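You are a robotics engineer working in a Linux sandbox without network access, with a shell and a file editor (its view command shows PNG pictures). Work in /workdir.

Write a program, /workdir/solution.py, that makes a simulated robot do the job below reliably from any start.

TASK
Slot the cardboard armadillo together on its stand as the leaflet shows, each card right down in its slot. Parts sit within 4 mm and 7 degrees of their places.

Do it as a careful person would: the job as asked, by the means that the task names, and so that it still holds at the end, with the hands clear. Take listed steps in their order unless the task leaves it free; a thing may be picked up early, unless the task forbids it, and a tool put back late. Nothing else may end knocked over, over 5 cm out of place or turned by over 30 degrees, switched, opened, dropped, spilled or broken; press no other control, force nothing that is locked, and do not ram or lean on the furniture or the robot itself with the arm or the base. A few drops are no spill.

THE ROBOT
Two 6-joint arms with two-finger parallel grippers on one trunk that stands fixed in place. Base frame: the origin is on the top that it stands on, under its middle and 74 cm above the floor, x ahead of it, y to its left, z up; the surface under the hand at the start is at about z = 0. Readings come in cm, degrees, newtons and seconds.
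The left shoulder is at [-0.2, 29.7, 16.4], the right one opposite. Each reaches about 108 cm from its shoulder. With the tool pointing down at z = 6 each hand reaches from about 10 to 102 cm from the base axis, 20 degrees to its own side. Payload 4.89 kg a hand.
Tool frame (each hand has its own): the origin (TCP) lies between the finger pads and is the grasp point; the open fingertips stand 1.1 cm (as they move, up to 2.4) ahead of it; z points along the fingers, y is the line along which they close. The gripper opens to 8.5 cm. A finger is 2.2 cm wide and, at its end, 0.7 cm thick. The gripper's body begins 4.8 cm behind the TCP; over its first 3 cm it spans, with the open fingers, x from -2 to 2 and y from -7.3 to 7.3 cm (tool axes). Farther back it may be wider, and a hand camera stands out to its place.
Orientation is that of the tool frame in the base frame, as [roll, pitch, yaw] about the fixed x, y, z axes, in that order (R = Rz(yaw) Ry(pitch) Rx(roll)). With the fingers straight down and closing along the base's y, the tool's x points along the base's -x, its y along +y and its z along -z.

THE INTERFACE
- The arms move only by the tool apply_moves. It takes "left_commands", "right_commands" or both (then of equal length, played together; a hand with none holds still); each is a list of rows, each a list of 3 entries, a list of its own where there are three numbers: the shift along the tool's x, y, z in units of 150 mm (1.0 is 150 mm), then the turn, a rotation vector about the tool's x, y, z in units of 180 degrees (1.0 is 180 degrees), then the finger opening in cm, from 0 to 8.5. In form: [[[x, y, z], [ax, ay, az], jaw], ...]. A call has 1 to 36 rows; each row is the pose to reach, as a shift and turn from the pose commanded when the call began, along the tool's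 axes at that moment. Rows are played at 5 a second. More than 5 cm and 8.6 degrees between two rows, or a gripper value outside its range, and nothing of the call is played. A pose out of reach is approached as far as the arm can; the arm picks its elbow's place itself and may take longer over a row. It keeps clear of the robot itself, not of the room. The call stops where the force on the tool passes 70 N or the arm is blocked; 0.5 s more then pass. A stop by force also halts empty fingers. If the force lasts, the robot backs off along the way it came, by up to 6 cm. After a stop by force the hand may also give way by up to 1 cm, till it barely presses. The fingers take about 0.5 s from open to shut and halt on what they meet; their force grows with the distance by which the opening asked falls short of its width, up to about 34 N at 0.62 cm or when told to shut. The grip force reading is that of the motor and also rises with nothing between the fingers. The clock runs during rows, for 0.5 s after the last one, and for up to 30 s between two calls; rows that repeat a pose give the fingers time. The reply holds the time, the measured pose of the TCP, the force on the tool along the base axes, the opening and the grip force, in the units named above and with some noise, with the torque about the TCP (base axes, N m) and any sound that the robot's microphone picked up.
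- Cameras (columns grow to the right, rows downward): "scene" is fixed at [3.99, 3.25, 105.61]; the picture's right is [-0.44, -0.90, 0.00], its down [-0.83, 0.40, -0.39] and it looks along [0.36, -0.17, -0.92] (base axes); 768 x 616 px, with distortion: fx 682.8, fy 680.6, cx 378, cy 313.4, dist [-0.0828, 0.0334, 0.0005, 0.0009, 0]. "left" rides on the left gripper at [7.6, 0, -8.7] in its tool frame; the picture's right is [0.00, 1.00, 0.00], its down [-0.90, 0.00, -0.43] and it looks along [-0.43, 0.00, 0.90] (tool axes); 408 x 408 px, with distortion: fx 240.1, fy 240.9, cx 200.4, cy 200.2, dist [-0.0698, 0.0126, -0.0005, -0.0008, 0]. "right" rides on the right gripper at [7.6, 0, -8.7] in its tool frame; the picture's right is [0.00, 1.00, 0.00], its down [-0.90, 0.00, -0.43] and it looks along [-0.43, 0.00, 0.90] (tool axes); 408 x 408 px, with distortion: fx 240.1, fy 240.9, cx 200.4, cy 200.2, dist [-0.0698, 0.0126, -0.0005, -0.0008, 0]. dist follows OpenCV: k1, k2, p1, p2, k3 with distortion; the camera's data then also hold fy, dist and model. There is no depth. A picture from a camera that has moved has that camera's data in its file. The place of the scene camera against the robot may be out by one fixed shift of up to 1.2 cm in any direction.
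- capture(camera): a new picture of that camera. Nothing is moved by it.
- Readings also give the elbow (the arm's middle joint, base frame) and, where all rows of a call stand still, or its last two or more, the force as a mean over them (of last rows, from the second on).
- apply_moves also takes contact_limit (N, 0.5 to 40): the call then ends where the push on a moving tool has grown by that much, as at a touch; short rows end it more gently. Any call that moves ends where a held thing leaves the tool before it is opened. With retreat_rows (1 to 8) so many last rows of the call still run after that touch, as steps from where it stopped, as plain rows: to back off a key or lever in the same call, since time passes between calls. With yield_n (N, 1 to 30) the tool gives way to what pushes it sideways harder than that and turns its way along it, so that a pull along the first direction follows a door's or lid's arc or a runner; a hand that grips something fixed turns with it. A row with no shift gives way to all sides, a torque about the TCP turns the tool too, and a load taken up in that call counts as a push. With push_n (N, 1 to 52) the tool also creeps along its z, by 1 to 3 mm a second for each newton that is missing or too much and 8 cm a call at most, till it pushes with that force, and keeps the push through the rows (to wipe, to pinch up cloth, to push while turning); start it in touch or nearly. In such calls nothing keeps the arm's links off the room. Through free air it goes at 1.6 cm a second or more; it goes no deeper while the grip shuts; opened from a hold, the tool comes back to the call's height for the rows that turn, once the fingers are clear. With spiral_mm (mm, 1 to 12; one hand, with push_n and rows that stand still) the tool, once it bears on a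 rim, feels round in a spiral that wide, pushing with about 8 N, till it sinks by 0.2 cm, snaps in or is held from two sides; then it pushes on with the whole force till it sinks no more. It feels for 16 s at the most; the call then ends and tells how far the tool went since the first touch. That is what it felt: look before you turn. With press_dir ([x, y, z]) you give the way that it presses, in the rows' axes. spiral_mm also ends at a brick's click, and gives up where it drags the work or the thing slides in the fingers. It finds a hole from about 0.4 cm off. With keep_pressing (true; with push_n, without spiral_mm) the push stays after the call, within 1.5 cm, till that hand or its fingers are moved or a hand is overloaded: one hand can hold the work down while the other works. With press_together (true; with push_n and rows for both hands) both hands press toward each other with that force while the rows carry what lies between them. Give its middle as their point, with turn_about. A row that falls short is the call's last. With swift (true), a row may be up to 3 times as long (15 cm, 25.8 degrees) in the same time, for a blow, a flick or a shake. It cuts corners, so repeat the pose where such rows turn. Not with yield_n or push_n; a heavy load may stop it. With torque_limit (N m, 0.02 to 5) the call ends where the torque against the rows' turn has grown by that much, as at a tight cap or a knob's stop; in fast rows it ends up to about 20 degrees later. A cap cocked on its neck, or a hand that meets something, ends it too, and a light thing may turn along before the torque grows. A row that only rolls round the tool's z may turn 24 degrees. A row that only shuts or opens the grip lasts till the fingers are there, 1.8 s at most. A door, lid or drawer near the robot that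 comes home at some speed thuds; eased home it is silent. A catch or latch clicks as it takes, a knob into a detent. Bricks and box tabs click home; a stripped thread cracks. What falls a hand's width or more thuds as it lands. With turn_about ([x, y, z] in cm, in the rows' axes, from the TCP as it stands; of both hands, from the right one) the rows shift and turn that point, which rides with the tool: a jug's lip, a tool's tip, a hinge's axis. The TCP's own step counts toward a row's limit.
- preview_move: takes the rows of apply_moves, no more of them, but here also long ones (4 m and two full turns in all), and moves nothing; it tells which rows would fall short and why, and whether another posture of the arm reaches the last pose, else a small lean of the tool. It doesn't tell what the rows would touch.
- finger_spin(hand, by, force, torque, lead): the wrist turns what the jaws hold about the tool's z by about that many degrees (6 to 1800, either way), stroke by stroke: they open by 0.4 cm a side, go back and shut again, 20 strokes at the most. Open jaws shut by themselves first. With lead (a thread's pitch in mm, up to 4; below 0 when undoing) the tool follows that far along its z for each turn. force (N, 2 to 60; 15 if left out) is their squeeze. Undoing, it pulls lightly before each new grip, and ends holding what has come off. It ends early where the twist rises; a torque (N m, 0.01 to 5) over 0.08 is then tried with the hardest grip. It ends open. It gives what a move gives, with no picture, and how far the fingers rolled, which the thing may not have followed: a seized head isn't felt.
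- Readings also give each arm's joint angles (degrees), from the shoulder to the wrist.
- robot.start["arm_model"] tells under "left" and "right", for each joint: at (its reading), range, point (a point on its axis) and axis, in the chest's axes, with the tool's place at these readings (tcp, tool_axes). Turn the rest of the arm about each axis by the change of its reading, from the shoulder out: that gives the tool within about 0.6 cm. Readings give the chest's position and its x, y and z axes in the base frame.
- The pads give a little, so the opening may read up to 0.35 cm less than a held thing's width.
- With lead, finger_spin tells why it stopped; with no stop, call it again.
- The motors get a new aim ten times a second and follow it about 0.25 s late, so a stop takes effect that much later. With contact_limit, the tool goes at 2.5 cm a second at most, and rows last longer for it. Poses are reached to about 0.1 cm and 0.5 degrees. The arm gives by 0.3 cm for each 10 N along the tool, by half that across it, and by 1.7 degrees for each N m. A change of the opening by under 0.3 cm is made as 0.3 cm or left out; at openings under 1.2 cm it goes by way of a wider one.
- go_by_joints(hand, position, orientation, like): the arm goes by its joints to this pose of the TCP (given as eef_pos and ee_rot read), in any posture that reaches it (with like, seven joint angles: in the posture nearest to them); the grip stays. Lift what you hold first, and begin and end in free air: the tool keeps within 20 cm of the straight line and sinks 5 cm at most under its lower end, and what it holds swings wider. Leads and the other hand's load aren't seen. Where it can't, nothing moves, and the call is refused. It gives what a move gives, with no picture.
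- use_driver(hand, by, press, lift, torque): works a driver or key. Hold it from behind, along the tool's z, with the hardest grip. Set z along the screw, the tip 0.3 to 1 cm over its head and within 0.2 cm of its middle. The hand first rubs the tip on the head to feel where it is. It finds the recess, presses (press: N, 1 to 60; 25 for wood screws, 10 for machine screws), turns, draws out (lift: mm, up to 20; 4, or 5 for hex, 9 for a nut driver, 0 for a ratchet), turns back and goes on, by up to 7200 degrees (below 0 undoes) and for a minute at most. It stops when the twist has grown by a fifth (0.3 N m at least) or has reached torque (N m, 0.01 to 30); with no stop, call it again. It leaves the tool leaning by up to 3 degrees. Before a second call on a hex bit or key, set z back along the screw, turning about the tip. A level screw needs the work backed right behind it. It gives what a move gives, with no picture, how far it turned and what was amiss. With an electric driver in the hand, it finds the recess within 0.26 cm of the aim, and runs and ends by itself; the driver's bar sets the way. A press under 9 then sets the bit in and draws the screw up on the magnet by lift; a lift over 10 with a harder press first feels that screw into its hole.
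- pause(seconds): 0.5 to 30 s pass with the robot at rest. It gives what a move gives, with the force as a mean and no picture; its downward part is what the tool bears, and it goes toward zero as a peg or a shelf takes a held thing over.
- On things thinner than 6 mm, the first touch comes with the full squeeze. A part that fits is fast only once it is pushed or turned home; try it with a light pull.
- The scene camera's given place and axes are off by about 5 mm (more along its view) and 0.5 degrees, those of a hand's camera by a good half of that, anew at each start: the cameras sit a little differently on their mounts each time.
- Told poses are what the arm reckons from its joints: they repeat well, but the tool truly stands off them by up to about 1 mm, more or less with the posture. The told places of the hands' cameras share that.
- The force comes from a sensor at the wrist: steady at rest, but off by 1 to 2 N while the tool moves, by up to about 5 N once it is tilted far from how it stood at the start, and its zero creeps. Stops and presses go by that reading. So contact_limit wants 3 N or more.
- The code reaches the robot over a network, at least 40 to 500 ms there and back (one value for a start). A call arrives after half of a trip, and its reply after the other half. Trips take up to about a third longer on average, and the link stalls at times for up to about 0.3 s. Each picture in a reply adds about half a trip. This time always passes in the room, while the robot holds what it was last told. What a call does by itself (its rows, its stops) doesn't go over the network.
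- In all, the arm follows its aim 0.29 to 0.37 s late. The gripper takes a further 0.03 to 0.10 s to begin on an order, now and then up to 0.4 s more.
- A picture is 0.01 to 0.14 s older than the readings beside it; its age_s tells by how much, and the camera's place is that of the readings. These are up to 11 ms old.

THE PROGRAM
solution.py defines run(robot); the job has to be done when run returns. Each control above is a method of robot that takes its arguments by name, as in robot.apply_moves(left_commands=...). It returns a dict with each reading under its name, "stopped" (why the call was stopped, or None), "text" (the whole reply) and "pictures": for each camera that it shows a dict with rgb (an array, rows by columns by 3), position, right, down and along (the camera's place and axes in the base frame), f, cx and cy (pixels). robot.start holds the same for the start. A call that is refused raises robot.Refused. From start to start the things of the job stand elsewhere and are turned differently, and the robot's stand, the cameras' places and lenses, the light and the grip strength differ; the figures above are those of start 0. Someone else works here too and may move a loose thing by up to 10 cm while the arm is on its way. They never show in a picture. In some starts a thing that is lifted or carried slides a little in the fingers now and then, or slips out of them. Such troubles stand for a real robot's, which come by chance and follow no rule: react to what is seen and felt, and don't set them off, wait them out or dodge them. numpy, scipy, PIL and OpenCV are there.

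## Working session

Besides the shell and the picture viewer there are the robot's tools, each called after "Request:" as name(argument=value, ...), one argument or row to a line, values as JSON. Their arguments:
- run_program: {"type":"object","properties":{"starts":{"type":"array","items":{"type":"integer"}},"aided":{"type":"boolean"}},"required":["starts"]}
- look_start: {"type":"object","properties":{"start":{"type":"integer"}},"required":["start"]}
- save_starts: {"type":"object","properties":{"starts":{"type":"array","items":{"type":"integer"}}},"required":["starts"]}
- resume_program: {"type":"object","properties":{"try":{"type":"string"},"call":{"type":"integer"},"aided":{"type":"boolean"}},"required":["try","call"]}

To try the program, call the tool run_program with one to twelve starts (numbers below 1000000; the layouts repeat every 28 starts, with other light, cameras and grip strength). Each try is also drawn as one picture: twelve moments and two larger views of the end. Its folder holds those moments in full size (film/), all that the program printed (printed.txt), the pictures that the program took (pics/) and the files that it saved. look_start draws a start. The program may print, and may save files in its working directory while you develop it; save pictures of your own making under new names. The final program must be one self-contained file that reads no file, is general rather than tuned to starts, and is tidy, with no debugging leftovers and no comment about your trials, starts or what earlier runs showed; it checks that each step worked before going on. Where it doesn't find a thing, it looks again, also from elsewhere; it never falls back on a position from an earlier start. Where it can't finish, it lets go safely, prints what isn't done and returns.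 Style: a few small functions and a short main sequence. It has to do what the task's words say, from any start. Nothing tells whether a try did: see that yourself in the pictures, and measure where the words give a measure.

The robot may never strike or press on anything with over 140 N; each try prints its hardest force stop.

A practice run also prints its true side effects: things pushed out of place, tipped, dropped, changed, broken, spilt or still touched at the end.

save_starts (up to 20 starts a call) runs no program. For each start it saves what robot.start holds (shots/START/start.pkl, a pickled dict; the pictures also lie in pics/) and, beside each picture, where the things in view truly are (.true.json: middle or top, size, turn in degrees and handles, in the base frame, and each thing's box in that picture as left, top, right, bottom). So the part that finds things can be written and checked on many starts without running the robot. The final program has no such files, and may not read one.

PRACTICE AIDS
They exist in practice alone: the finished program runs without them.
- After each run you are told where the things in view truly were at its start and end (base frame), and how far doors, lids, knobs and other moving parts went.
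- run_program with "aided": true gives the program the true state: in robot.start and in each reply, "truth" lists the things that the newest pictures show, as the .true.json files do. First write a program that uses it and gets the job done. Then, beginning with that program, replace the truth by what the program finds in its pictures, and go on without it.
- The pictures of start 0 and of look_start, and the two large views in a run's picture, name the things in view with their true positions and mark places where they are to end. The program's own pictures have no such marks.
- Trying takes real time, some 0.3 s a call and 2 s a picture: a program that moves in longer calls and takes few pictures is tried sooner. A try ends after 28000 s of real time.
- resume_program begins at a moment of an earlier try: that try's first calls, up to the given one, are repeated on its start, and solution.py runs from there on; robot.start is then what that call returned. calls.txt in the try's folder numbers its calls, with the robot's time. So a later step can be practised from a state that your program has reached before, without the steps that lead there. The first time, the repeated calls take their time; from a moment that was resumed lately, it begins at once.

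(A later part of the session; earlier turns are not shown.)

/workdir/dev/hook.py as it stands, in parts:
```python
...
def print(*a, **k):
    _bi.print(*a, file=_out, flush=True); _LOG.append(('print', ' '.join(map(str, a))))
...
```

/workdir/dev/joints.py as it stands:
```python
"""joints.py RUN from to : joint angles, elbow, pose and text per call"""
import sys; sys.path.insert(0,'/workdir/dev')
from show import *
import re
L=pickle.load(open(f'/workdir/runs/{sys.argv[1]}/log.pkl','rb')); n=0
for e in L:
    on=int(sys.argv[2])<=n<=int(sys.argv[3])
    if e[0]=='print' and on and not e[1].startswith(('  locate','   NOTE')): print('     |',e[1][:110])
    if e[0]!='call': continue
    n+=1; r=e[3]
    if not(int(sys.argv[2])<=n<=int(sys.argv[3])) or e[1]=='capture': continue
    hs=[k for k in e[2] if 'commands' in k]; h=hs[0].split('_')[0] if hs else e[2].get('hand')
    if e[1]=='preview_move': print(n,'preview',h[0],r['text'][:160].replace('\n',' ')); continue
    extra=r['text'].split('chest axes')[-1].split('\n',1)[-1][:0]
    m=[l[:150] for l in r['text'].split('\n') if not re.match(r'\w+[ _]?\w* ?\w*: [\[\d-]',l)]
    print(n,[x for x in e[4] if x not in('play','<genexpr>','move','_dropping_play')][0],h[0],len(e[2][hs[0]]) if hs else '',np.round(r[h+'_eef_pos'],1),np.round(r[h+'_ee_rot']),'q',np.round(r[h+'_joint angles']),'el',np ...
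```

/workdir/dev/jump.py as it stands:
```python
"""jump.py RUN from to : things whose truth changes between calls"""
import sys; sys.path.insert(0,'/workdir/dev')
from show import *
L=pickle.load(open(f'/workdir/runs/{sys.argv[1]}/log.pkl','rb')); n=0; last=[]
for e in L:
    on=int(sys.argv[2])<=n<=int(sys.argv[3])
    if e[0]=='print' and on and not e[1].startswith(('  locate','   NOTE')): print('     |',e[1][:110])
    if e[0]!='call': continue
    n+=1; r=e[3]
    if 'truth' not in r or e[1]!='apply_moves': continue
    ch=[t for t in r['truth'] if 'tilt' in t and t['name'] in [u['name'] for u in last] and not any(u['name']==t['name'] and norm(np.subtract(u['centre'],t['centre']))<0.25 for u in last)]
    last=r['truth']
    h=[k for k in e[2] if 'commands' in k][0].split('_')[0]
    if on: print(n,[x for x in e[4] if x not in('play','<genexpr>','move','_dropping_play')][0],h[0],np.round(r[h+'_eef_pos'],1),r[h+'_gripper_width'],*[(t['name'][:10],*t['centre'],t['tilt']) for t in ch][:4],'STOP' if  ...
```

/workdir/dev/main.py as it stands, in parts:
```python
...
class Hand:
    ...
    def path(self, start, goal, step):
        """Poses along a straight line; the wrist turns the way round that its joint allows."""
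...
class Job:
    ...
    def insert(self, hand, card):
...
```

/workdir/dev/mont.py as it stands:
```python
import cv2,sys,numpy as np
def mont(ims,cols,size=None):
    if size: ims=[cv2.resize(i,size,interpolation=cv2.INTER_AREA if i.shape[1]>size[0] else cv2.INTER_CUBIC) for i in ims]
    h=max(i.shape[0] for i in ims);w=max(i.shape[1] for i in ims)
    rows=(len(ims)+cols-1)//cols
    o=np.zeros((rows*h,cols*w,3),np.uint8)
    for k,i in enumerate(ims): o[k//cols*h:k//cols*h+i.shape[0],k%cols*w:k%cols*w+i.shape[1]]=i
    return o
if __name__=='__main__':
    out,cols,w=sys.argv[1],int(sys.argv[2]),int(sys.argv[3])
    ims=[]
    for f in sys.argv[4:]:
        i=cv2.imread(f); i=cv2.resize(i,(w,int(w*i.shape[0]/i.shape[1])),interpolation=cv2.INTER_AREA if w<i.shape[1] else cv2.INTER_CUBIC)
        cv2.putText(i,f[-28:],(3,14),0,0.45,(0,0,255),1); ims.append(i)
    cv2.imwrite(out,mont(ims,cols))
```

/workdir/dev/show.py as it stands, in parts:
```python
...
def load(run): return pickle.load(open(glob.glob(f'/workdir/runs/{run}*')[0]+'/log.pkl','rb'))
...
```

```bash
cd /workdir; sed -n 545,640p runs/021_start5/solution.py; grep -n "def edge_grips" -A22 runs/021_start5/solution.py
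```

```text
            over = (np.clip(spot[0], 27, 46), np.clip(spot[1], -34, 34), 23)
            for yaw in (-100, 0, 100):
                hand.move(upright(over, hand.centre + yaw))
                views.append(hand.look())
            pose = locate_fallen(views, card.shape, spot, self.clutter(card), [self.rest(card)])
            if pose is not None:
                Hand.spot = place(pose, card.shape.middle)
                if norm(Hand.spot[:2] - spot[:2]) < 7:
                    return pose
        raise Failed(f'the {card.name} has fallen and is nowhere to be seen')

    def plan_pinch(self, hand, card, pose):
        """Tool pose in the card's frame and width of the best edge grip that leaves room for the other hand, or None."""
        points = np.vstack([shape.edges(at) for shape, at in self.clutter(card)])
        points = place(inv(pose), points[norm(points - Hand.spot, axis=1) < 16])
        plans = []
        for askew, width, grip in pinches(card.shape):
            if (pose @ grip)[2, 2] > 0:
                grip = np.diag([1, -1, 1, 1]) @ grip @ np.diag([-1, 1, 1, 1])
            taker = frame(turn=(0, 0, 180 * (grip[1, 2] * hand.side > 0))) @ bite(card)
            free = room(np.vstack([points, (99, 0, 0)]), grip, min(width + 0.8, 8.5))
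            near = room(place(taker, GRIPPER), grip, width)
            if free > 0.1 and near > 0.25:
                plans.append((askew + 8 * max(0, 1 - free) + 3 * max(0, 1.5 - near) + abs(place(inv(grip), card.shape.middle)[0]) / 2, width, grip, taker))
        plans.sort(key=lambda plan: plan[0])
        print('  plans', len(plans), [round(p[0]) for p in plans[:1]])
        return next((plan[1:] for plan in plans[:60:3] if hand.reaches(pose @ plan[2])), None)

    def pinch(self, hand, pose, grip, width):
        """Takes a lying card by its edges and lifts it."""
        grasp = pose @ grip
        hand.jaw = min(width + 0.8, 8.5)
        advance = tip_ahead(width) - tip_ahead(hand.jaw)
        hand.move(at_height(grasp, 20), grasp @ frame((0, 0, -8)))
        hand.move(grasp @ frame((0, 0, -1)), contact_limit=6)
        hand.move(grasp @ frame((0, 0, advance + 0.3)), step=0.2, contact_limit=3)
        short = advance - (inv(grasp) @ hand.pose)[2, 3]
        print('  touch %.2f' % short, hand.read('contact_force'))
        if short > 0.4:
            raise Setback('the fingers could not get round its edges')
        hand.move(hand.pose @ frame((0, 0, -advance)))
        while not hand.holds() or hand.read('grasp_force') < 15:
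            if hand.jaw < width - 1:
                raise Setback('it was not between the fingers')
            hand.grip(hand.jaw - 0.35)
        print('  pinched', round(width, 2), hand.read('gripper_width'), hand.read('grasp_force'), hand.read('contact_force'))
        hand.held = inv(hand.pose) @ pose
        hand.move(grasp @ frame((0, 0, -3)), step=1.0)
        hand.move(at_height(grasp @ frame((0, 0, -3)), 20))

    def hand_over(self, giver, hand, taker):
        """The giver holds the card out by its edges, and the hand takes it by its faces."""
        grasp = upright((32, 4 * hand.side, 26), -20 * hand.side, 0, -45 * hand.side)
        offer = grasp @ inv(taker) @ inv(giver.held)
        giver.move(at_height(giver.pose, offer[2, 3]), offer)
        hand.jaw = 2.0
        hand.move(raised(grasp @ frame((0, 0, -16)), 0), grasp @ frame((0, 0, -6)))
        if not hand.move(grasp, contact_limit=6):
            raise Setback('the hands could not meet')
        hand.grip(0)
        if not hand.holds():
            raise Setback('the hand missed it')
        giver.grip(min(giver.jaw + 1.5, 8.5))
        hand.held = inv(taker)
        giver.move(giver.pose @ frame((0, 0, -8)))
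        giver.go_home()

    def retrieve(self, hand, card):
        """Gets a fallen card back into the hand."""
        giver = self.other(hand)
        pose = self.seek(giver, card)
        if abs(pose[2, 1]) < 0.25 and pose[2, 2] > 0.9:
            giver.go_home()
            pose = pose @ frame(turn=(0, 0, 180 * (pose[0, 0] < 0)))
            return self.take(hand, pose, pose @ bite(card))
        self.make_way(giver, pose)
        plan = self.plan_pinch(giver, card, pose) if abs(pose[2, 1]) > 0.65 else None
        if plan is None:
            raise Failed(f'the {card.name} lies where it cannot be taken')
        width, grip, taker = plan
        self.pinch(giver, pose, grip, width)
        self.hand_over(giver, hand, taker)

    def inspect(self, hand, card):
        """Measures the card's pose in the hand, as the other hand's camera sees it beside the finger pads."""
        eye = self.other(hand)
        eye.jaw = 8.5
        for x in (38, 32, 44):
            hand.move(upright((x, 21 * hand.side, 27), -35 * hand.side, 0, -28 * hand.side))
            middle = place(hand.pose @ hand.held, card.shape.middle)
            eye.move(upright(middle, 55 * hand.side, 27) @ frame((1.0, 0, -9.4)))
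            view = eye.look()
            eye.move(eye.home)
            tool, _ = refine([view], PADS, hand.pose, (0, 2), (3, 2))
            pose = locate_card(view, card.shape, tool @ hand.held)
            if pose is not None:
```

```bash
cd /workdir; grep -n "def bite" -A4 runs/021_start5/solution.py;  grep -n "def upright" -A4 runs/021_start5/solution.py; grep -n "def pinches" -A20 runs/021_start5/solution.py; diff runs/022_start6/solution.py <(cat dev/main.py) | head -20; grep -n "def hand_over" -A4 runs/022_start6/solution.py; cd dev;  python3 joints.py 022_start9 95 108 | cut -c1-260
```

```text
176:def bite(card, lean=0):
177-    """The tool's pose in the frame of a card that it holds by the faces."""
178-    return upright((card.bite[0], 0, card.bite[1]), 0, lean) @ frame((0, 0, -TIP))
179-
180-
51:def upright(at, yaw=0.0, lean=0.0, roll=0.0):
52-    """Tool pose pointing down; its camera looks toward yaw, and the fingers tip that way by lean."""
53-    return frame(at, (0, 0, yaw)) @ frame(turn=(roll, 0, 0)) @ frame(turn=(0, 180 - lean, 0))
54-
55-
181:def pinches(shape):
182-    """Ways to take a lying card by its edges: (how askew the edges are, width, tool pose in the card's frame)."""
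183-    for angle in range(0, 360, 5):
184-        axes = frame(turn=(0, angle, 0)) @ frame(turn=(90, 0, 0))
185-        points, normals = shape.points @ axes[:3, :3], shape.normals @ axes[:3, :3]
186-        for x in np.arange(points[:, 0].min() + 1, points[:, 0].max() - 1, 0.25):
187-            strip = abs(points[:, 0] - x) < 1.1
188-            ends = [strip & (y > y[strip].max() - 0.05) for y in (-points[:, 1], points[:, 1])]
189-            a, b = (points[end].mean(0) for end in ends)
190-            faces = -normals[ends[0]].mean(0), normals[ends[1]].mean(0)
191-            askew = max(np.degrees(np.arccos(min(1, face @ (b - a) / norm(face) / norm(b - a)))) for face in faces)
192-            if askew < 28 and 3 < b[1] - a[1] < 7.9:
193-                yield askew, b[1] - a[1], axes @ frame((x, (a[1] + b[1]) / 2, 0.22 - tip_ahead(b[1] - a[1])))
194-
195-
196-# ---------------------------------------------------------------- seeing
197-
198-class View:
199-    """A picture with its camera, and masks of the colours that matter."""
200-
201-    def __init__(self, pic, fix):
859,937d858
< 
< 
< # ======== development hook (not part of the solution)
< import pickle as _pk, traceback as _tb, builtins as _bi, sys as _sys
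< _LOG = []
< _out = open('out.txt', 'w')
< def print(*a, **k):
<     _bi.print(*a, file=_out, flush=True); _LOG.append(('print', ' '.join(map(str, a))))
< class _Tap:
<     def __init__(s, r): s._r = r; s.start = r.start; s.Refused = r.Refused; _LOG.append(('start', r.start))
<     def __getattr__(s, n):
<         f = getattr(s._r, n)
<         def g(**k):
<             r = f(**k); fr = _sys._getframe(1); st = []
<             while fr and len(st) < 9: st.append(fr.f_code.co_name); fr = fr.f_back
<             _LOG.append(('call', n, k, r, st))
<             if r.get('stopped') and 'contact_limit' not in k and 'push_n' not in k: print('   STOP', r['stopped'][:200])
<             if n == 'apply_moves':
<                 extra = [l for l in r['text'].split('\n') if any(w in l for w in ('sound', 'reach', 'heard', 'left the', 'slip'))]
693:    def hand_over(self, giver, hand, card, taker):
694-        """The giver holds the card out by its edges, and the hand takes it by its faces."""
695-        grasp = upright((32, 4 * hand.side, 26), -20 * hand.side, 0, -45 * hand.side)
696-        offer = grasp @ inv(taker) @ inv(giver.held)
697-        giver.move(at_height(giver.pose, offer[2, 3]), offer)
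     |   fallen share 0.82 [50.46 23.88  0.94] tilt 0 score 0.88
96 go_home l 15 [40.1 52.  34.2] [180.  -0. 180.] q [-38. -22.   0. 108.  86.  90. -38.] el [-6. 31. 56.] F 1.0 ["left joints allow a turn about the tool's z of: [130.0, -210.0]"]
97 preview r every row is in reach
     |   plans 878:4rEH
98 approach r 24 [50.  23.6 10.7] [ 180.    0. -153.] q [ 46.  45.   0.  62. 107.  90.  19.] el [ 26. -20.  46.] F 1.0 ["right joints allow a turn about the tool's z of: [150.0, -190.0]"]
99 pinch r 3 [50.  23.6  3.6] [ 180.    0. -152.] q [ 46.  49.   0.  66. 115.  90.  19.] el [ 28. -18.  44.] F 1.0 ["right joints allow a turn about the tool's z of: [150.0, -190.0]"]
100 pinch r 10 [50.  23.6  2.2] [ 180.    0. -153.] q [ 46.  50.   0.  66. 116.  90.  19.] el [ 28. -18.  44.] F 1.0 ["right joints allow a turn about the tool's z of: [150.0, -190.0]", "stopped in row 10 (right hand): the force on the tool changed by as much 
     |   touch -0.26
101 pinch r 2 [50.  23.6  2.4] [ 180.    0. -153.] q [ 46.  50.   0.  66. 116.  90.  19.] el [ 28. -18.  44.] F 1.0 ["right joints allow a turn about the tool's z of: [150.0, -190.0]"]
102 grip r 3 [50.  23.6  2.4] [ 180.    0. -153.] q [ 46.  50.   0.  66. 116.  90.  19.] el [ 28. -18.  44.] F 0.0 ["right joints allow a turn about the tool's z of: [150.0, -190.0]"]
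103 grip r 3 [50.  23.6  2.4] [ 180.    0. -153.] q [ 46.  50.   0.  66. 116.  90.  19.] el [ 28. -18.  44.] F 0.0 ["right joints allow a turn about the tool's z of: [150.0, -190.0]"]
104 grip r 3 [50.  23.6  2.4] [ 180.    0. -153.] q [ 46.  50.   0.  66. 116.  90.  19.] el [ 28. -18.  44.] F 0.0 ["right joints allow a turn about the tool's z of: [150.0, -190.0]"]
     |   pinched 5.8 5.79 39.3
105 draw_out r 7 [50.  23.6  6.2] [ 180.    0. -153.] q [ 46.  48.   0.  64. 112.  90.  19.] el [ 27. -19.  45.] F 0.0 ["right joints allow a turn about the tool's z of: [150.0, -190.0]"]
106 draw_out r 5 [50.  23.6 22. ] [ 180.    0. -153.] q [46. 42.  0. 50. 93. 90. 19.] el [ 25. -21.  48.] F 0.0 ["right joints allow a turn about the tool's z of: [150.0, -190.0]"]
107 hand_over r 36 [38.  10.1 22.9] [-158.   87.  139.] q [ 64.  57.   0.  40.  12. 143. 175.] el [21. -9. 39.] F 3.0 ['right hand out of reach, approached as far as the arm can: row 25 (row 25: joint 6 at its end (1 is at the shoulder); short by 0.8 cm and 7.
108 go_home r 21 [ 40.  -52.   33.9] [ 180.   -0. -180.] q [-39. -22.   0. 109.  86.  90. -39.] el [ -6. -31.  56.] F 0.0 ["right joints allow a turn about the tool's z of: [210.0, -130.0]"]
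     | ^^^^
  File "solution.py", line 835, in fit
    self.retrieve(hand, card, tried)
    ~~~~~~~~~~~~~^^^^^^^^^^^^
```

```bash
cd /workdir/dev; sed -i 's/m=\[l\[:150\] for l in r\[.text.\].split(.\\n.) if not re.match(r.\\w+\[ _\]?\\w\* ?\\w\*: \[\\\[\\d-\].,l)\]/&\n    m=[x[:110] for x in m if "allow a turn" not in x and "hardest press" not in x]/' joints.py; python3 joints.py 022_start10 185 193 | cut -c1-330; python3 joints.py 022_start21 255 264 | cut -c1-300
```

```text
185 inspect l 19 [ 32.1 -16.4  31.4] [180.  27. 125.] q [ 54.   6.   0.  98. 132.  89.  -1.] el [ 8. 38. 59.] F 2.0 []
187 inspect l 19 [40.  52.1 33.8] [-180.    0.  180.] q [-39. -23.   0. 109.  86.  90. -39.] el [-6. 31. 56.] F 1.0 []
     |   held share 0.93 [0.16 0.08] 0.0
188 find r 3 [ 38.3 -20.9  26.7] [ 158.    0. -162.] q [ -2. -19.   0. 118.  91.  69. -21.] el [ -8. -41.  56.] F 1.0 []
189 find r 4 [ 38.3 -20.9  26.7] [ 158.    0. -163.] q [ -2. -19.   0. 118.  92.  69. -21.] el [ -8. -41.  57.] F 1.0 ['the right upper arm leant on something, up to 11 N']
     | DROP find [ 38.3 -20.9  26.7]
190 find r 1 [ 38.3 -20.9  26.7] [ 158.    0. -163.] q [ -2. -19.   0. 118.  92.  69. -21.] el [ -8. -41.  57.] F 1.0 ['the right upper arm leant on something, up to 10 N']
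     | first large gold band: it slipped out of the fingers
191 go_home r 11 [ 38.4 -22.4  27.1] [ 159.    0. -163.] q [ -4. -20.   0. 118.  90.  70. -22.] el [ -9. -40.  56.] F 1.0 ['the right upper arm leant on something, up to 59 N', 'stopped in row 4 (right hand): the arm was blocked (upper arm on something outside); the commanded pose is now']
     |    STOP stopped in row 4 (right hand): the arm was blocked (upper arm on something outside); the commanded pos
     | not done: stopped in row 4 (right hand): the arm was blocked (upper arm on something outside); the commanded p
255 go_home r 22 [ 40.1 -52.1  33.9] [ 180.    0. -180.] q [-39. -22.   0. 109.  86.  90. -39.] el [ -6. -31.  56.] F 1.0 []
256 preview r every row is in reach
     |   plans 122:4rR
257 approach r 10 [ 29.8 -45.   12.6] [141.  -9. 177.] q [-61. -18.   0. 138.  82.  76. -59.] el [  0. -30.  57.] F 3.0 []
258 take r 3 [ 29.1 -39.9   6.4] [141.  -9. 178.] q [-56. -16.   0. 148.  95.  73. -56.] el [ -0. -32.  57.] F 3.0 []
259 grip r 3 [ 29.1 -39.9   6.4] [141.  -9. 178.] q [-56. -16.   0. 148.  95.  73. -56.] el [ -0. -32.  57.] F 3.0 []
260 draw_out r 7 [ 29.1 -39.9  10.2] [141.  -9. 177.] q [-56. -22.   0. 144.  86.  73. -56.] el [ -2. -29.  56.] F 3.0 []
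261 draw_out r 4 [ 29.5 -40.3  22.1] [142.  -7. 178.] q [-56. -31.   0. 130.  64.  73. -57.] el [ -6. -23.  53.] F 17.0 ['the right upper arm leant on something, up to 28 N']
     | large silver band: it slipped out of the fingers
262 go_home r 8 [ 40.  -52.   33.3] [178.  -2. 180.] q [-39. -21.   0. 108.  85.  90. -38.] el [ -6. -32.  56.] F 2.0 ['the right upper arm leant on something, up to 21 N']
263 seek r 14 [ 31.2 -30.4  21.9] [-180.   -0.   80.] q [ -4. -35.   0. 133.  97.  90.  96.] el [-18. -39.  51.] F 1.0 ['heard: thud']
```

```bash
cd /workdir/dev; python3 rep.py 017 | cut -c1-330; python3 rep.py 018 | cut -c1-330; cat slides.py | head -30
```

```text
017_start0 FLCl <stand [ 0.04 -0.22] 0.13>(B1.36)(B1.41)(B1.5)(B1.53)(B1.19)(B1.42)(B1.51) <not done: first leg card> 161.5
017_start3 FLCl <stand [ 0.1  -0.25] -0.03>(B1.47)(B1.48)(B1.45)(B1.47)(B1.28)(B1.47)(B1.46) <not done: first leg card> 156.4
017_start4 FLCl <stand [-0.05  0.21] 0.19>(B1.28)(B1.3)(B1.29)(B1.45) SLCl <stand [-0.    0.12] 0.35>(B1.28)(B1.29)(B1.33)(B1.54)(B1.52)(B1.54)(B1.55) <not done: second leg card> 225.9
018_start0 FLCl SLCl BCl LSBr FLGBr SLGBr FSSBl SSSBr FSGBl SSGBr TRl(B0.79)(P-0.19) ECr/-15 897.1
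018_start1 FLCl(B1.48)(S0.08) <stopped in row 2 (left hand): it sank and bears again, or is held from two sides; the commanded pose is now the measured one> SLCl(B1.11)(S0.) BCl LSBr FLGBr SLGBr FSSBl SSSBr FSGBl SSGBr TRr(H0.62,0.12,-0.0,0.0)(P-0.20) ECl <locate 172 score 0.33 share 0.61 [0.06 0.04] 0.17> 782.9
018_start2 FLCl SLCl BCl LSBr FLGBr SLGBr FSSBl <['<genexpr>', 'move'] left: row 2 (row 2: the arm would meet the other arm; short by 0.6 cm and 0.0 degrees)> <first small silver band: the fingers could not get round it> FSSBl/-15 SSSBr FSGBl SSGBr TRl(P-0.20) ECr 750.5
018_start3 FLCl(B1.1)(S0.05) SLCl BCl LSBr FLGBr SLGBr <['<genexpr>', 'move'] left: row 24 (row 24: joint 3 at its end (1 is at the shoulder); short by 3.4 cm and 0.0 degrees)> FSSBl SSSBr <['<genexpr>', 'move'] left: row 23 (row 23: joint 3 at its end (1 is at the shoulder); short by 3.2 cm and 0.0 degrees)> FSGBl SSGBr TRr <lo
018_start4 FLCl SLCl(B1.17)(S0.03) BCl LSBr/-15 FLGBr SLGBr/-15 FSSBl/-35 <['<genexpr>', 'move'] left: row 2 (row 2: the arm would meet the other arm; short by 1.0 cm and 0.0 degrees)>(H0.93,5.42,0.1,-55.2) <first small silver band: stopped in row 15 (left hand): the arm was blocked; the commanded pose is now the measured one>(H
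018_start7 FLCl SLCl BCl(H0.6,0.05,-0.46,0.4) LSBr FLGBr(H0.95,1.0,-2.86,-0.0) SLGBr/-15 FSSBl/-15 SSSBr FSGBl(P-0.17) SSGBr <['<genexpr>', 'move'] heard: thud> <second small gold band: it slipped out of the fingers> SSGBr <second small gold band: it was not between the fingers> SSGBr <second small gold band: it was not between 
018_start13 FLCl SLCl(B1.14)(S0.04) BCl LSBr FLGBr SLGBr FSSBl SSSBr FSGBl SSGBr TRl(P-0.22) ECr/-15 816.0
018_start16 FLCl SLCl BCl LSBr/-15 FLGBr SLGBr/-15 FSSBl/-35 <['<genexpr>', 'move'] left: row 5 (row 5: the arm would meet the other arm; short by 2.2 cm and 6.0 degrees)> <['<genexpr>', 'move'] left: row 3 (row 3: the arm would meet the other arm; short by 3.1 cm and 2.0 degrees)> <first small silver band: the fingers could not
018_start19 FLCl SLCl BCl LSBr FLGBr SLGBr/-15(B0.29) FSSBl SSSBr <['<genexpr>', 'move'] heard: thud> <second small silver band: it slipped out of the fingers> SSSBr <second small silver band: it was not between the fingers> SSSBr <second small silver band: it was not between the fingers> SSSBr <second small silver band: it was 
018_start21 FLCl <locate 172 score 0.44 share 1.00 [-0.59  0.09] -0.09> SLCl BCl LSBr/-15(P-0.16) FLGBr SLGBr/-15 FSSBl/-35(H0.95,1.08,-0.39,-11.3) SSSBr/-15 FSGBl(B1.61)(B1.61) SSGBr(P-0.17) TRl(B0.77)(P-0.24) ECr/-15 788.8
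"""in-hand pose of carried cards from the truth; things that jump"""
import sys; sys.path.insert(0,'/workdir/dev')
from show import *
def tool(r,h): return frame(r[h+'_eef_pos'],Rot.from_euler('xyz',r[h+'_ee_rot'],degrees=True).as_rotvec(degrees=True))
for d in sorted(glob.glob(f'/workdir/runs/{sys.argv[1]}*')):
    L=pickle.load(open(d+'/log.pkl','rb')); ref={}; n=0; last={}; out=[]
    for e in L:
        if e[0]!='call': continue
        n+=1; r=e[3]
        if e[1]!='apply_moves' or 'truth' not in r: continue
        for t in r['truth']:
            if t['name'] in('slotted stand','band board','body board','armadillo leaflet') :
                c=np.array(t['centre'][:2]+[t['yaw']/5]); 
                if t['name'] in last and norm(c-last[t['name']])>0.5: out.append('%d %s MOVED %s %s'%(n,t['name'],c-last[t['name']],[x for x in e[4] if x not in('play','<genexpr>','move')][:2]))
                last[t['name']]=c
        for h in('left','right'):
            if r[h+'_grasp_force']<10 or r[h+'_gripper_width']>0.9: ref.pop(h,None); continue
            T=tool(r,h); C=[(place(inv(T),np.array(t['centre'])),t) for t in r['truth'] if 'size' in t and min(t['size'])==0.5]
            C=[c for c in C if abs(c[0][1])<0.4 and abs(c[0][0])<5 and -1<c[0][2]<9]
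            if r[h+'_gripper_width']<0.3 and h in ref: out.append('%d %s LOST %s'%(n,ref.pop(h)[1],[x for x in e[4] if x not in('play','<genexpr>','move')][:2])); continue
            if not C or r[h+'_gripper_width']<0.3: continue
            p,t=C[0]
            if h in ref and ref[h][1]==t['name'] and norm(p-ref[h][0])>0.22: out.append('%d %s SLID %s t=%.0f %s'%(n,t['name'],p-ref[h][0],r['time'],[x for x in e[4] if x not in('play','<genexpr>','move')][:2]))
            ref[h]=p,t['name']
    print(d[14:],*out,sep='\n   ')Traceback (most recent call last):
  File "/workdir/dev/rep.py", line 21, in <module>
    if float(l.split()[2])<0.4: out[-1]+='(b%s)'%l.split()[2]
       ~~~~~^^^^^^^^^^^^^^
ValueError: could not convert string to float: 'share'
```

```bash
cd /workdir/dev; python3 slides.py 018 2>&1 | cut -c1-200; python3 slides.py 022_start24 | cut -c1-200;  python3 slides.py 021 | grep -v LOST| cut -c1-200
```

```text
018_start0
018_start1
018_start13
018_start16
018_start19
   171 large gold band SLID [ 0.02 -0.05  0.29] t=385 ['find', 'insert']
   194 small silver band SLID [-0.05 -0.05  0.23] t=444 ['find', 'insert']
   218 small silver band LOST ['inspect', 'fit']
018_start2
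018_start21
   193 small silver band SLID [-0.41  0.09  0.16] t=394 ['pick', 'fit']
018_start3
018_start4
   194 small silver band SLID [-2.67  0.11 -0.04] t=444 ['pick', 'fit']
   201 armadillo leaflet MOVED [ 5.1 -2.  -0.2] ['insert', 'fit']
   201 small silver band SLID [-0.45 -0.03  0.13] t=465 ['insert', 'fit']
   202 small silver band SLID [-0.35  0.06  0.02] t=469 ['go_home', 'withdraw']
   203 armadillo leaflet MOVED [-1.2  0.   0. ] ['inspect', 'fit']
   209 armadillo leaflet MOVED [2. 0. 0.] ['insert', 'fit']
   209 small silver band SLID [-0.21  0.07 -0.12] t=489 ['insert', 'fit']
   211 armadillo leaflet MOVED [-2.   0.1  0. ] ['inspect', 'fit']
   227 armadillo leaflet MOVED [-0.6  0.1  0. ] ['inspect', 'fit']
   234 small silver band SLID [-0.24  0.08 -0.03] t=567 ['go_home', 'withdraw']
018_start7
   96 long body card SLID [-0.06  0.05  0.45] t=185 ['pick', 'fit']
   141 large gold band SLID [-0.72  0.07  2.92] t=283 ['pick', 'fit']
   279 small gold band LOST ['find', 'insert']
022_start24
   51 leg card SLID [ 0.01 -0.06  2.3 ] t=88 ['_dropping_play', 'pick']
   141 armadillo leaflet MOVED [0.7 4.5 0.4] ['_dropping_play', 'hand_over']
   168 armadillo leaflet MOVED [ 2.1  0.4 -1.2] ['_dropping_play', 'hand_over']
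   174 body board MOVED [-13.7   7.    4.4] ['_dropping_play', 'go_home']
   174 armadillo leaflet MOVED [-2.   1.3 -1.2] ['_dropping_play', 'go_home']
   174 leg card SLID [ 0.02 -0.09  0.38] t=404 ['_dropping_play', 'go_home']
021_start12
021_start16
021_start22
   136 large silver band SLID [-0.36  0.08  0.74] t=263 ['_dropping_play', 'find']
   269 large gold band SLID [-0.55 -0.    2.96] t=662 ['_dropping_play', 'take']
021_start4
   479 small gold band SLID [-0.03 -0.03  0.24] t=1319 ['_dropping_play', 'take']
021_start5
021_start8
```

```bash
cd /workdir/dev; python3 drep.py 022 24 14| cut -c1-1500; python3 jump.py 022_start24 50 140 | cut -c1-170 | grep -v seek
```

```text
== 022_start14
 FLCl @47 D:insp F0.81(39,18,3.9 t90) p246:0lR ok
 SLCl @91 ok
 BCl @115 ok
 LSBr @139 D:pick F0.87(31,-31,4.9 t90) p364:0rR <reach@158> <reach@159> <the fingers could not get round it> F0.88(31,-31,4.9 t90) p364:0rR ok
 FLGBr @195 H0.92,0.54,0.07,-0.1 ok
 SLGBr @219 ok
 FSSBl @244 D:pick H0.93,0.14,-1.6,-0.0 <bad bite> <  lay [20. -7.] 10.1> F0.99(18,-7,0.4 t1) p1104:5rEH t-0.11 P7.74/7.8 <lean@281  something, up to 74 N> <reach@281> <lean@282  something, up to 74 N> <lean@283  something, up to 83 N> <the fingers could not get round it> <lean@284 n something, up to 8 N> <lean@285 n something, up to 7 N> <reach@285> <  lay [20. -7.] 10.1> F0.95(19,-7,0.4 t0) p1072:4rEH t-0.11 P7.74/7.8 <lean@310  something, up to 21 N> <reach@310> <anded pose is now the measured one> <lean@311 n something, up to 5 N> <  lay [20. -7.] 10.1> F0.98(19,-7,0.4 t1) p1072:15rEH t-0.12 P7.72/7.75 <reach@347> <reach@352> <lean@353 something, up to 113 N>
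== 022_start24
 FLCl @47 H0.86,0.11,-2.28,0.0 <bad bite> <  lay [18.  4.] 9.0> F0.93(18,5,0.5 t3) p1144:5rEH t-0.03 F0.94(19,5,0.5 t3) p1144:5rEH t-0.07 F0.94(20,5,0.5 t3) p1144:5rEH t-0.04 F0.95(21,5,0.5 t3) p1144:5rEH t-0.09 P5.8/5.79 <lean@141  something, up to 80 N> <anded pose is now the measured one> <  lay [18.  4.] 9.0> F0.91(17,4,0.5 t4) p1144:3rEH t-0.24 P5.8/5.79 <lean@168  something, up to 11 N> <reach@168> <lean@169 n something, up to 9 N> <lean@170 n something, up to 7 N> <lean@171 n something, up to 9 N> <lean@172  something, up to 21 N> <lean@173  something, up to 38 N> <anded pose is now the measured one> <lean@174 something, up to 187 N> <anded pose is now the measured one>
51 pick l [34.  14.4  9.2] 0.51 ('leg card', 34.0, 14.4, 4.7, 0) 
52 pick l [34.  14.4 19. ] 0.51 ('leg card', 34.0, 14.4, 14.5, 0) 
53 inspect l [37.9 21.  27. ] 0.51 ('leg card', 36.8, 19.2, 23.0, 27) 
54 inspect r [34.7 15.8 32.8] 8.51 
56 inspect r [ 40.1 -52.   34. ] 8.51 
     |   held share 0.86 [ 0.11 -2.28] 0.0
     | bad bite
     |   lay [18.  4.] 9.0
57 lay_down l [17.9  4.1 10.2] 0.51 ('leg card', 17.9, 2.2, 6.1, 25) 
58 push_down l [18.   4.1  7.3] 0.51 ('leg card', 18.1, 2.1, 3.2, 25) STOP
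59 grip l [18.   4.1  7.3] 1.6 ('leg card', 18.1, 2.4, 3.1, 30) 
60 lay_down l [18.   7.9 15.4] 1.6 ('leg card', 18.0, 4.6, 0.3, 90) 
61 go_home l [39.8 52.1 34. ] 1.6 
     |   fallen share 0.93 [18.09  4.51  0.46] tilt 3 score 0.88
70 go_home l [40.2 52.  33.8] 8.51 
     |   plans 1144:5rEH
72 approach r [17.6  4.  10.2] 6.72 
73 pinch r [17.9  3.9  3.2] 6.72 
74 pinch r [18.   4.1  1.9] 6.72 STOP
     |   touch -0.03
75 pinch r [18.   4.1  2.1] 6.72 
76 grip r [18.   4.1  2.1] 6.4 
77 grip r [18.   4.1  2.1] 6.0 
78 grip r [18.   4.   2.3] 5.73 ('leg card', 18.6, 4.6, 0.3, 90) 
79 grip r [18.1  4.   2.3] 5.41 
80 grip r [18.1  4.1  2.5] 4.96 STOP
     |    STOP stopped in row 3 (right hand): the held thing left the tool; the commanded pose is now the measured on
     | first leg card: stopped in row 3 (right hand): the held thing left the tool; the commanded pose is now the mea
81 go_home r [ 40.1 -52.   33.9] 4.96 
     |   fallen share 0.94 [18.87  4.56  0.46] tilt 3 score 0.87
90 go_home l [40.1 52.  33.9] 8.51 
     |   plans 1144:5rEH
92 approach r [18.7  4.2 10.4] 6.75 
93 pinch r [18.7  4.1  3.2] 6.75 
94 pinch r [18.8  4.   1.9] 6.75 STOP
     |   touch -0.07
95 pinch r [18.8  4.1  2.1] 6.75 
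96 grip r [18.8  4.1  2.1] 6.37 
97 grip r [18.8  4.1  2.1] 6.08 
98 grip r [18.8  4.1  2.2] 5.73 
99 grip r [18.8  4.1  2.4] 5.15 ('leg card', 19.3, 4.7, 0.3, 90) 
100 grip r [18.8  4.1  2.4] 4.99 ('leg card', 19.6, 4.7, 0.3, 90) STOP
     |    STOP stopped in row 2 (right hand): the held thing left the tool; the commanded pose is now the measured on
     | first leg card: stopped in row 2 (right hand): the held thing left the tool; the commanded pose is now the mea
101 go_home r [ 40.1 -52.   33.9] 4.99 
     |   fallen share 0.94 [19.81  4.6   0.48] tilt 3 score 0.86
110 go_home l [39.9 52.  34. ] 8.51 
     |   plans 1144:5rEH
112 approach r [19.1  4.  10.3] 6.69 
113 pinch r [19.6  4.2  3.1] 6.69 
114 pinch r [19.7  4.1  1.9] 6.72 STOP
     |   touch -0.04
115 pinch r [19.7  4.1  2.1] 6.72 
116 grip r [19.7  4.1  2.1] 6.4 
117 grip r [19.7  4.1  2.1] 6.0 
118 grip r [19.7  4.1  2.2] 5.73 
119 grip r [19.7  4.1  2.4] 5.15 ('leg card', 20.1, 4.7, 0.3, 90) 
120 grip r [19.7  4.1  2.4] 4.96 ('leg card', 20.5, 4.7, 0.3, 90) STOP
     |    STOP stopped in row 3 (right hand): the held thing left the tool; the commanded pose is now the measured on
     | first leg card: stopped in row 3 (right hand): the held thing left the tool; the commanded pose is now the mea
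121 go_home r [ 40.  -52.   33.9] 4.93 
     |   fallen share 0.95 [20.71  4.66  0.47] tilt 3 score 0.86
130 go_home l [40.1 52.  33.9] 8.51 
     |   plans 1144:5rEH
132 approach r [20.2  4.1 10.2] 6.72 
133 pinch r [20.7  4.2  3.2] 6.72 
134 pinch r [20.7  4.1  1.9] 6.72 STOP
     |   touch -0.09
135 pinch r [20.7  4.1  2.1] 6.72 
136 grip r [20.7  4.1  2.1] 6.32 
137 grip r [20.7  4.1  2.1] 6.05 
138 grip r [20.7  4.1  2.1] 5.79 
     |   pinched 5.8 5.79 18.1
139 draw_out r [20.6  4.1  5.9] 5.79 ('leg card', 20.7, 4.7, 4.1, 90) 
140 draw_out r [20.6  4.1 22. ] 5.79 ('leg card', 20.7, 4.7, 20.1, 90) 
141 hand_over r [28.4  3.5 25.2] 5.79 ('leg card', 26.8, 2.7, 26.1, 7) ('armadillo ', 56.7, -2.5, 13.3, 0) STOP
```

```bash
cd /workdir; ls shots | tr '\n' ' '; ls shots/0 shots/0/pics; cat dev/show.py | head -30; cat dev/t_fall.py; python3 - <<'E'
import json,glob
t=json.load(open(glob.glob('/workdir/shots/0/pics/*scene.true.json')[0]))
for x in (t if isinstance(t,list) else t['things'])[:20]: print({k:v for k,v in x.items() if k in('name','centre','yaw','size')})
E
```

```text
0 1 10 11 12 13 14 15 16 17 18 19 2 20 21 22 23 24 25 26 27 3 4 5 6 7 8 9 shots/0:
pics
start.pkl

shots/0/pics:
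000_left.json
000_left.png
000_left.true.json
000_right.json
000_right.png
000_right.true.json
000_scene.json
000_scene.png
000_scene.true.json
"""show.py RUN list | RUN idx... [-z zoom] : overlays of logged fits"""
import sys,pickle,glob,warnings
warnings.simplefilter('ignore')
sys.path.insert(0,'/workdir/dev')
from main import *
from mont import mont
np.set_printoptions(precision=2,suppress=True,linewidth=200)
def load(run): return pickle.load(open(glob.glob(f'/workdir/runs/{run}*')[0]+'/log.pkl','rb'))
def fits(L): return [e for e in L if e[0]=='fit']
def mkview(e):
    v=View(e[3],np.eye(4)); v.pose=e[4]; return v
def mkshape(e):
    s=copy.copy(STAND); s.points,s.normals,s.rims,s.half=e[5]; return s
def overlay(v,sh,poses,size=500,crop=True,label=''):
    im=np.ascontiguousarray(v.pic['rgb'][...,::-1])
    px=[v.project(place(p,sh.outline(p,v.pose[:3,3]))) for p in poses]
    lo,hi=px[-1].min(0)-20,px[-1].max(0)+20
    lo=np.clip(lo,0,407);hi=np.clip(hi,0,407); c=(lo+hi)/2; w=max((hi-lo).max(),60)
    if not crop: c=np.array([203.5,203.5]); w=408
    k=size/w; M=np.array([[k,0,size/2-k*c[0]],[0,k,size/2-k*c[1]]])
    im=cv2.warpAffine(im,M,(size,size),flags=cv2.INTER_CUBIC)
    for q,col in zip(px[::-1],((0,0,255),(255,255,0))):
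        for p in q@M[:,:2].T+M[:,2]:
            if np.abs(p).max()<5000: cv2.circle(im,(int(p[0]*8),int(p[1]*8)),8 if col[2] else 4,col,-1,cv2.LINE_AA,3)
    cv2.putText(im,label,(3,14),0,0.5,(255,255,255),1); return im
if __name__=='__main__':
    F=fits(load(sys.argv[1])); a=sys.argv[2:]
    if a[0]=='list':
        print(' '.join('%d:%s/%d=%.2f'%(i,e[2][:4],len(e[5][0]),e[7][1]) for i,e in enumerate(F)))
    else:
"""offline test of locate_fallen on logged cases: t_fall.py RUN:idx,... """
import sys; sys.path.insert(0,'/workdir/dev')
from fall import *
import time,io,contextlib
from multiprocessing import Pool
NAME={'LARGE_SILVER':'large silver','SMALL_SILVER':'small silver','LARGE_GOLD':'large gold','SMALL_GOLD':'small gold','TAIL':'tail','EARS':'ear','LEG':'leg','BODY':'body card'}
def things_of(e):
    T=[((BASES[n] if n in BASES else getattr(M,n)),p) for n,p in e[4] if p[2,3]>-5]
    if 'LEAFLET' not in [n for n,_ in e[4]]: T.append((LEAFLET,frame((e[8]-9.6,0,0),(0,28,0))))
    return T
def one(a):
    tag,e=a; cv2.setNumThreads(1); sh=getattr(M,e[1]); vs=views_of(e); t=time.time(); o=io.StringIO()
    with contextlib.redirect_stdout(o): p=locate_fallen(vs,sh,e[3],things_of(e),e[5][0] if isinstance(e[5],list) else e[5])
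    T=[t for t in e[7] or [] if NAME[e[1]] in t['name']]
    at=place(p,sh.middle) if p is not None else np.array((*e[3][:2],1))
    T=sorted(T,key=lambda t:norm(t['centre']-at)) if p is not None else T
    err=min([norm(place(p,(sh.points.max(0)+sh.points.min(0))/2)-t['centre']) for t in T]+[99]) if p is not None else -1
    return '%s %s %s err %.2f %s %.0fs'%(tag,e[1],o.getvalue().strip()[13:],err,[t['centre'] for t in T] if not 0<=err<0.4 else '',time.time()-t),err,[tile(v,sh,p,at,tag) for v in vs[:2]]
if __name__=='__main__':
    jobs=[]
    for a in sys.argv[1:]:
        run,idx=a.split(':'); C=cases(run); L=pickle.load(open(f'/workdir/runs/{run}/log.pkl','rb'))
        lx=[t['centre'][0] for c in L if c[0]=='call' for t in c[3].get('truth',[]) if 'leaflet' in t['name']][:1]
        jobs+=[('%s:%s'%(run.split('start')[1],i),C[int(i)]+tuple(lx)) for i in (idx.split(',') if idx!='all' else range(len(C)))]
    ims=[]
    for txt,err,t in Pool(2).map(one,jobs):
        print(txt)
        if not 0<=err<0.4: ims+=t
    if ims: cv2.imwrite('/workdir/view/a.png',mont(ims[:16],4))
{'name': 'slotted stand', 'centre': [36.2, -6.2, 1.2], 'size': [19.0, 11.0, 2.4], 'yaw': 159.0}
{'name': 'leg card', 'centre': [38.7, 23.3, 4.0], 'size': [0.5, 5.8, 6.8], 'yaw': -93.0}
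{'name': 'leg card', 'centre': [38.4, 17.8, 4.0], 'size': [0.5, 5.8, 6.8], 'yaw': -93.0}
{'name': 'small gold band', 'centre': [42.0, -23.8, 3.7], 'size': [0.5, 6.2, 6.2], 'yaw': -98.0}
{'name': 'small silver band', 'centre': [27.5, -26.5, 4.4], 'size': [0.5, 7.8, 7.5], 'yaw': -98.0}
{'name': 'large gold band', 'centre': [40.6, -33.3, 4.8], 'size': [0.5, 9.2, 8.3], 'yaw': -98.0}
{'name': 'large silver band', 'centre': [26.8, -31.3, 5.0], 'size': [0.5, 10.4, 8.7], 'yaw': -98.0}
{'name': 'large gold band', 'centre': [26.1, -36.0, 4.8], 'size': [0.5, 9.2, 8.3], 'yaw': -98.0}
{'name': 'small silver band', 'centre': [28.2, -21.8, 4.4], 'size': [0.5, 7.8, 7.5], 'yaw': -98.0}
{'name': 'small gold band', 'centre': [41.3, -28.6, 3.7], 'size': [0.5, 6.2, 6.2], 'yaw': -98.0}
{'name': 'ear card', 'centre': [26.7, 23.8, 3.9], 'size': [0.5, 4.8, 6.6], 'yaw': -93.0}
{'name': 'black tail ring', 'centre': [26.4, 18.3, 2.9], 'size': [0.5, 4.4, 4.6], 'yaw': -93.0}
{'name': 'long body card', 'centre': [32.9, 29.5, 4.3], 'size': [29.8, 0.5, 7.4], 'yaw': 177.0}
{'name': 'armadillo leaflet', 'centre': [61.0, -2.0, 13.3], 'size': [42.0, 19.3, 26.5], 'yaw': -90.0}
{'name': 'band board', 'centre': [34.0, -29.9, 1.0], 'size': [20.0, 28.0, 2.0], 'yaw': -98.0}
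{'name': 'yellow duster', 'centre': [24.2, -62.8, 1.5]}
```

View /workdir/start0/pics/000_scene.png

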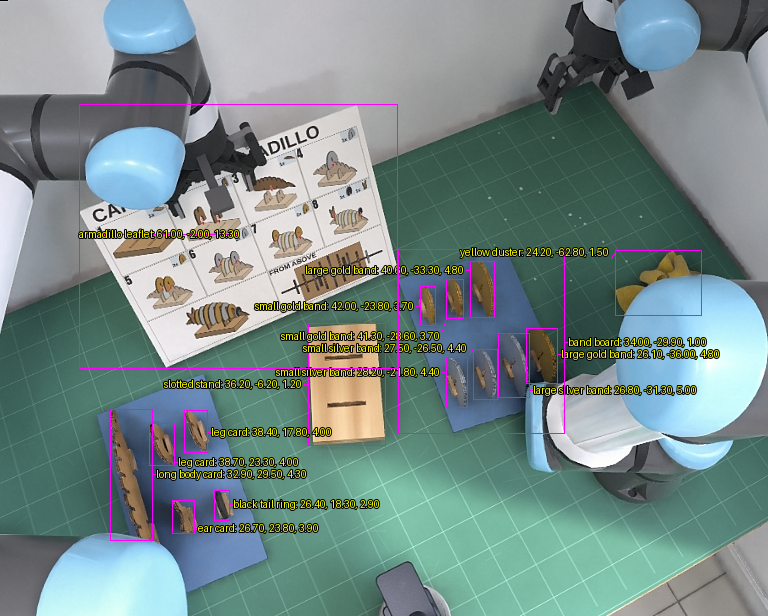

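```bash
cd /workdir; python3 - <<'E'
import json,glob,sys
sys.path.insert(0,'dev')
from main import *
for s in range(28):
    T={}
    for f in glob.glob(f'/workdir/shots/{s}/pics/*.true.json'):
        t=json.load(open(f)); t=t if isinstance(t,list) else t['things']
        for x in t: T[x['name']]=x
    oth=[(n,*np.round(x.get('centre',x.get('top',[0,0,0])))[:2].astype(int).tolist()) for n,x in T.items() if not any(w in n for w in('card','band','ring','stand','board','leaflet'))]
    st=T.get('slotted stand'); bb=T.get('body board'); lf=T.get('armadillo leaflet'); nb=T.get('band board')
    print(s,[ (round(x['centre'][0]),round(x['centre'][1]),round(x['yaw'])) if x else None for x in (st,bb,nb,lf)],oth)
E
```

```text
0 [(36, -6, 159), None, (34, -30, -98), (61, -2, -90)] [('yellow duster', 24, -63)]
1 [(35, 1, 4), (38, 25, -90), (39, -28, -92), (66, -2, -90)] []
2 [(35, -5, -53), (38, 18, -94), (37, -35, -91), (66, -7, -90)] []
3 [(36, -18, -160), (38, 12, -89), None, (66, -12, -90)] [('yellow duster', 29, -73)]
4 [(30, -2, 96), (28, 20, -90), (29, -34, -81), (56, -8, -89)] []
5 [(42, -1, -33), (38, 30, -89), (40, -26, -96), (66, 4, -89)] []
6 [(30, -6, -59), (33, 20, -90), (34, -33, -92), (61, -3, -88)] []
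7 [(36, 2, -174), (33, 24, -92), (33, -31, -95), (60, 2, -91)] []
8 [(39, -12, -19), (38, 16, -93), (38, -34, -88), (66, -8, -89)] []
9 [(43, 3, 100), (38, 30, -93), (38, -25, -90), (66, 3, -90)] []
10 [(38, -18, 37), (38, 15, -90), (39, -41, -88), (67, -7, -90)] []
11 [(36, -7, -109), (33, 15, -90), None, (61, -14, -90)] [('yellow duster', 24, -73)]
12 [(29, -4, 37), (33, 25, -90), (36, -30, -90), (61, -3, -91)] []
13 [(30, 1, 160), None, (35, -30, -91), (61, -2, -90)] [('yellow duster', 24, -63)]
14 [(35, -1, 123), (33, 24, -93), (33, -28, -85), (61, -2, -90)] []
15 [(33, -14, -74), (33, 15, -92), None, (61, -12, -90)] [('yellow duster', 24, -73)]
16 [(30, 1, -163), None, (28, -35, -88), (55, -8, -91)] []
17 [(33, -5, 16), None, (35, -31, -88), (61, 6, -88)] [('yellow duster', 24, -63)]
18 [(36, -5, 124), (38, 20, -90), (37, -36, -90), (66, 0, -90)] []
19 [(30, -4, 161), (33, 25, -90), (33, -29, -93), (61, -2, -90)] []
20 [(34, 2, -158), (32, 27, -99), (34, -25, -89), (61, 4, -90)] []
21 [(26, -9, -81), (27, 19, -99), (30, -33, -92), (56, -7, -90)] []
22 [(34, 0, -88), (38, 30, -90), (39, -24, -92), (66, 0, -89)] []
23 [(39, 1, 99), (33, 25, -90), (34, -29, -87), (61, -2, -90)] []
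24 [(29, -6, -124), (28, 20, -90), (29, -32, -90), (56, -7, -90)] []
25 [(30, -7, -140), (28, 20, -95), (30, -33, -83), (56, -7, -90)] []
26 [(31, -7, -160), (33, 25, -90), None, (61, 4, -89)] []
27 [(34, -11, -6), (38, 20, -90), (40, -35, -91), (65, -8, -90)] []
```

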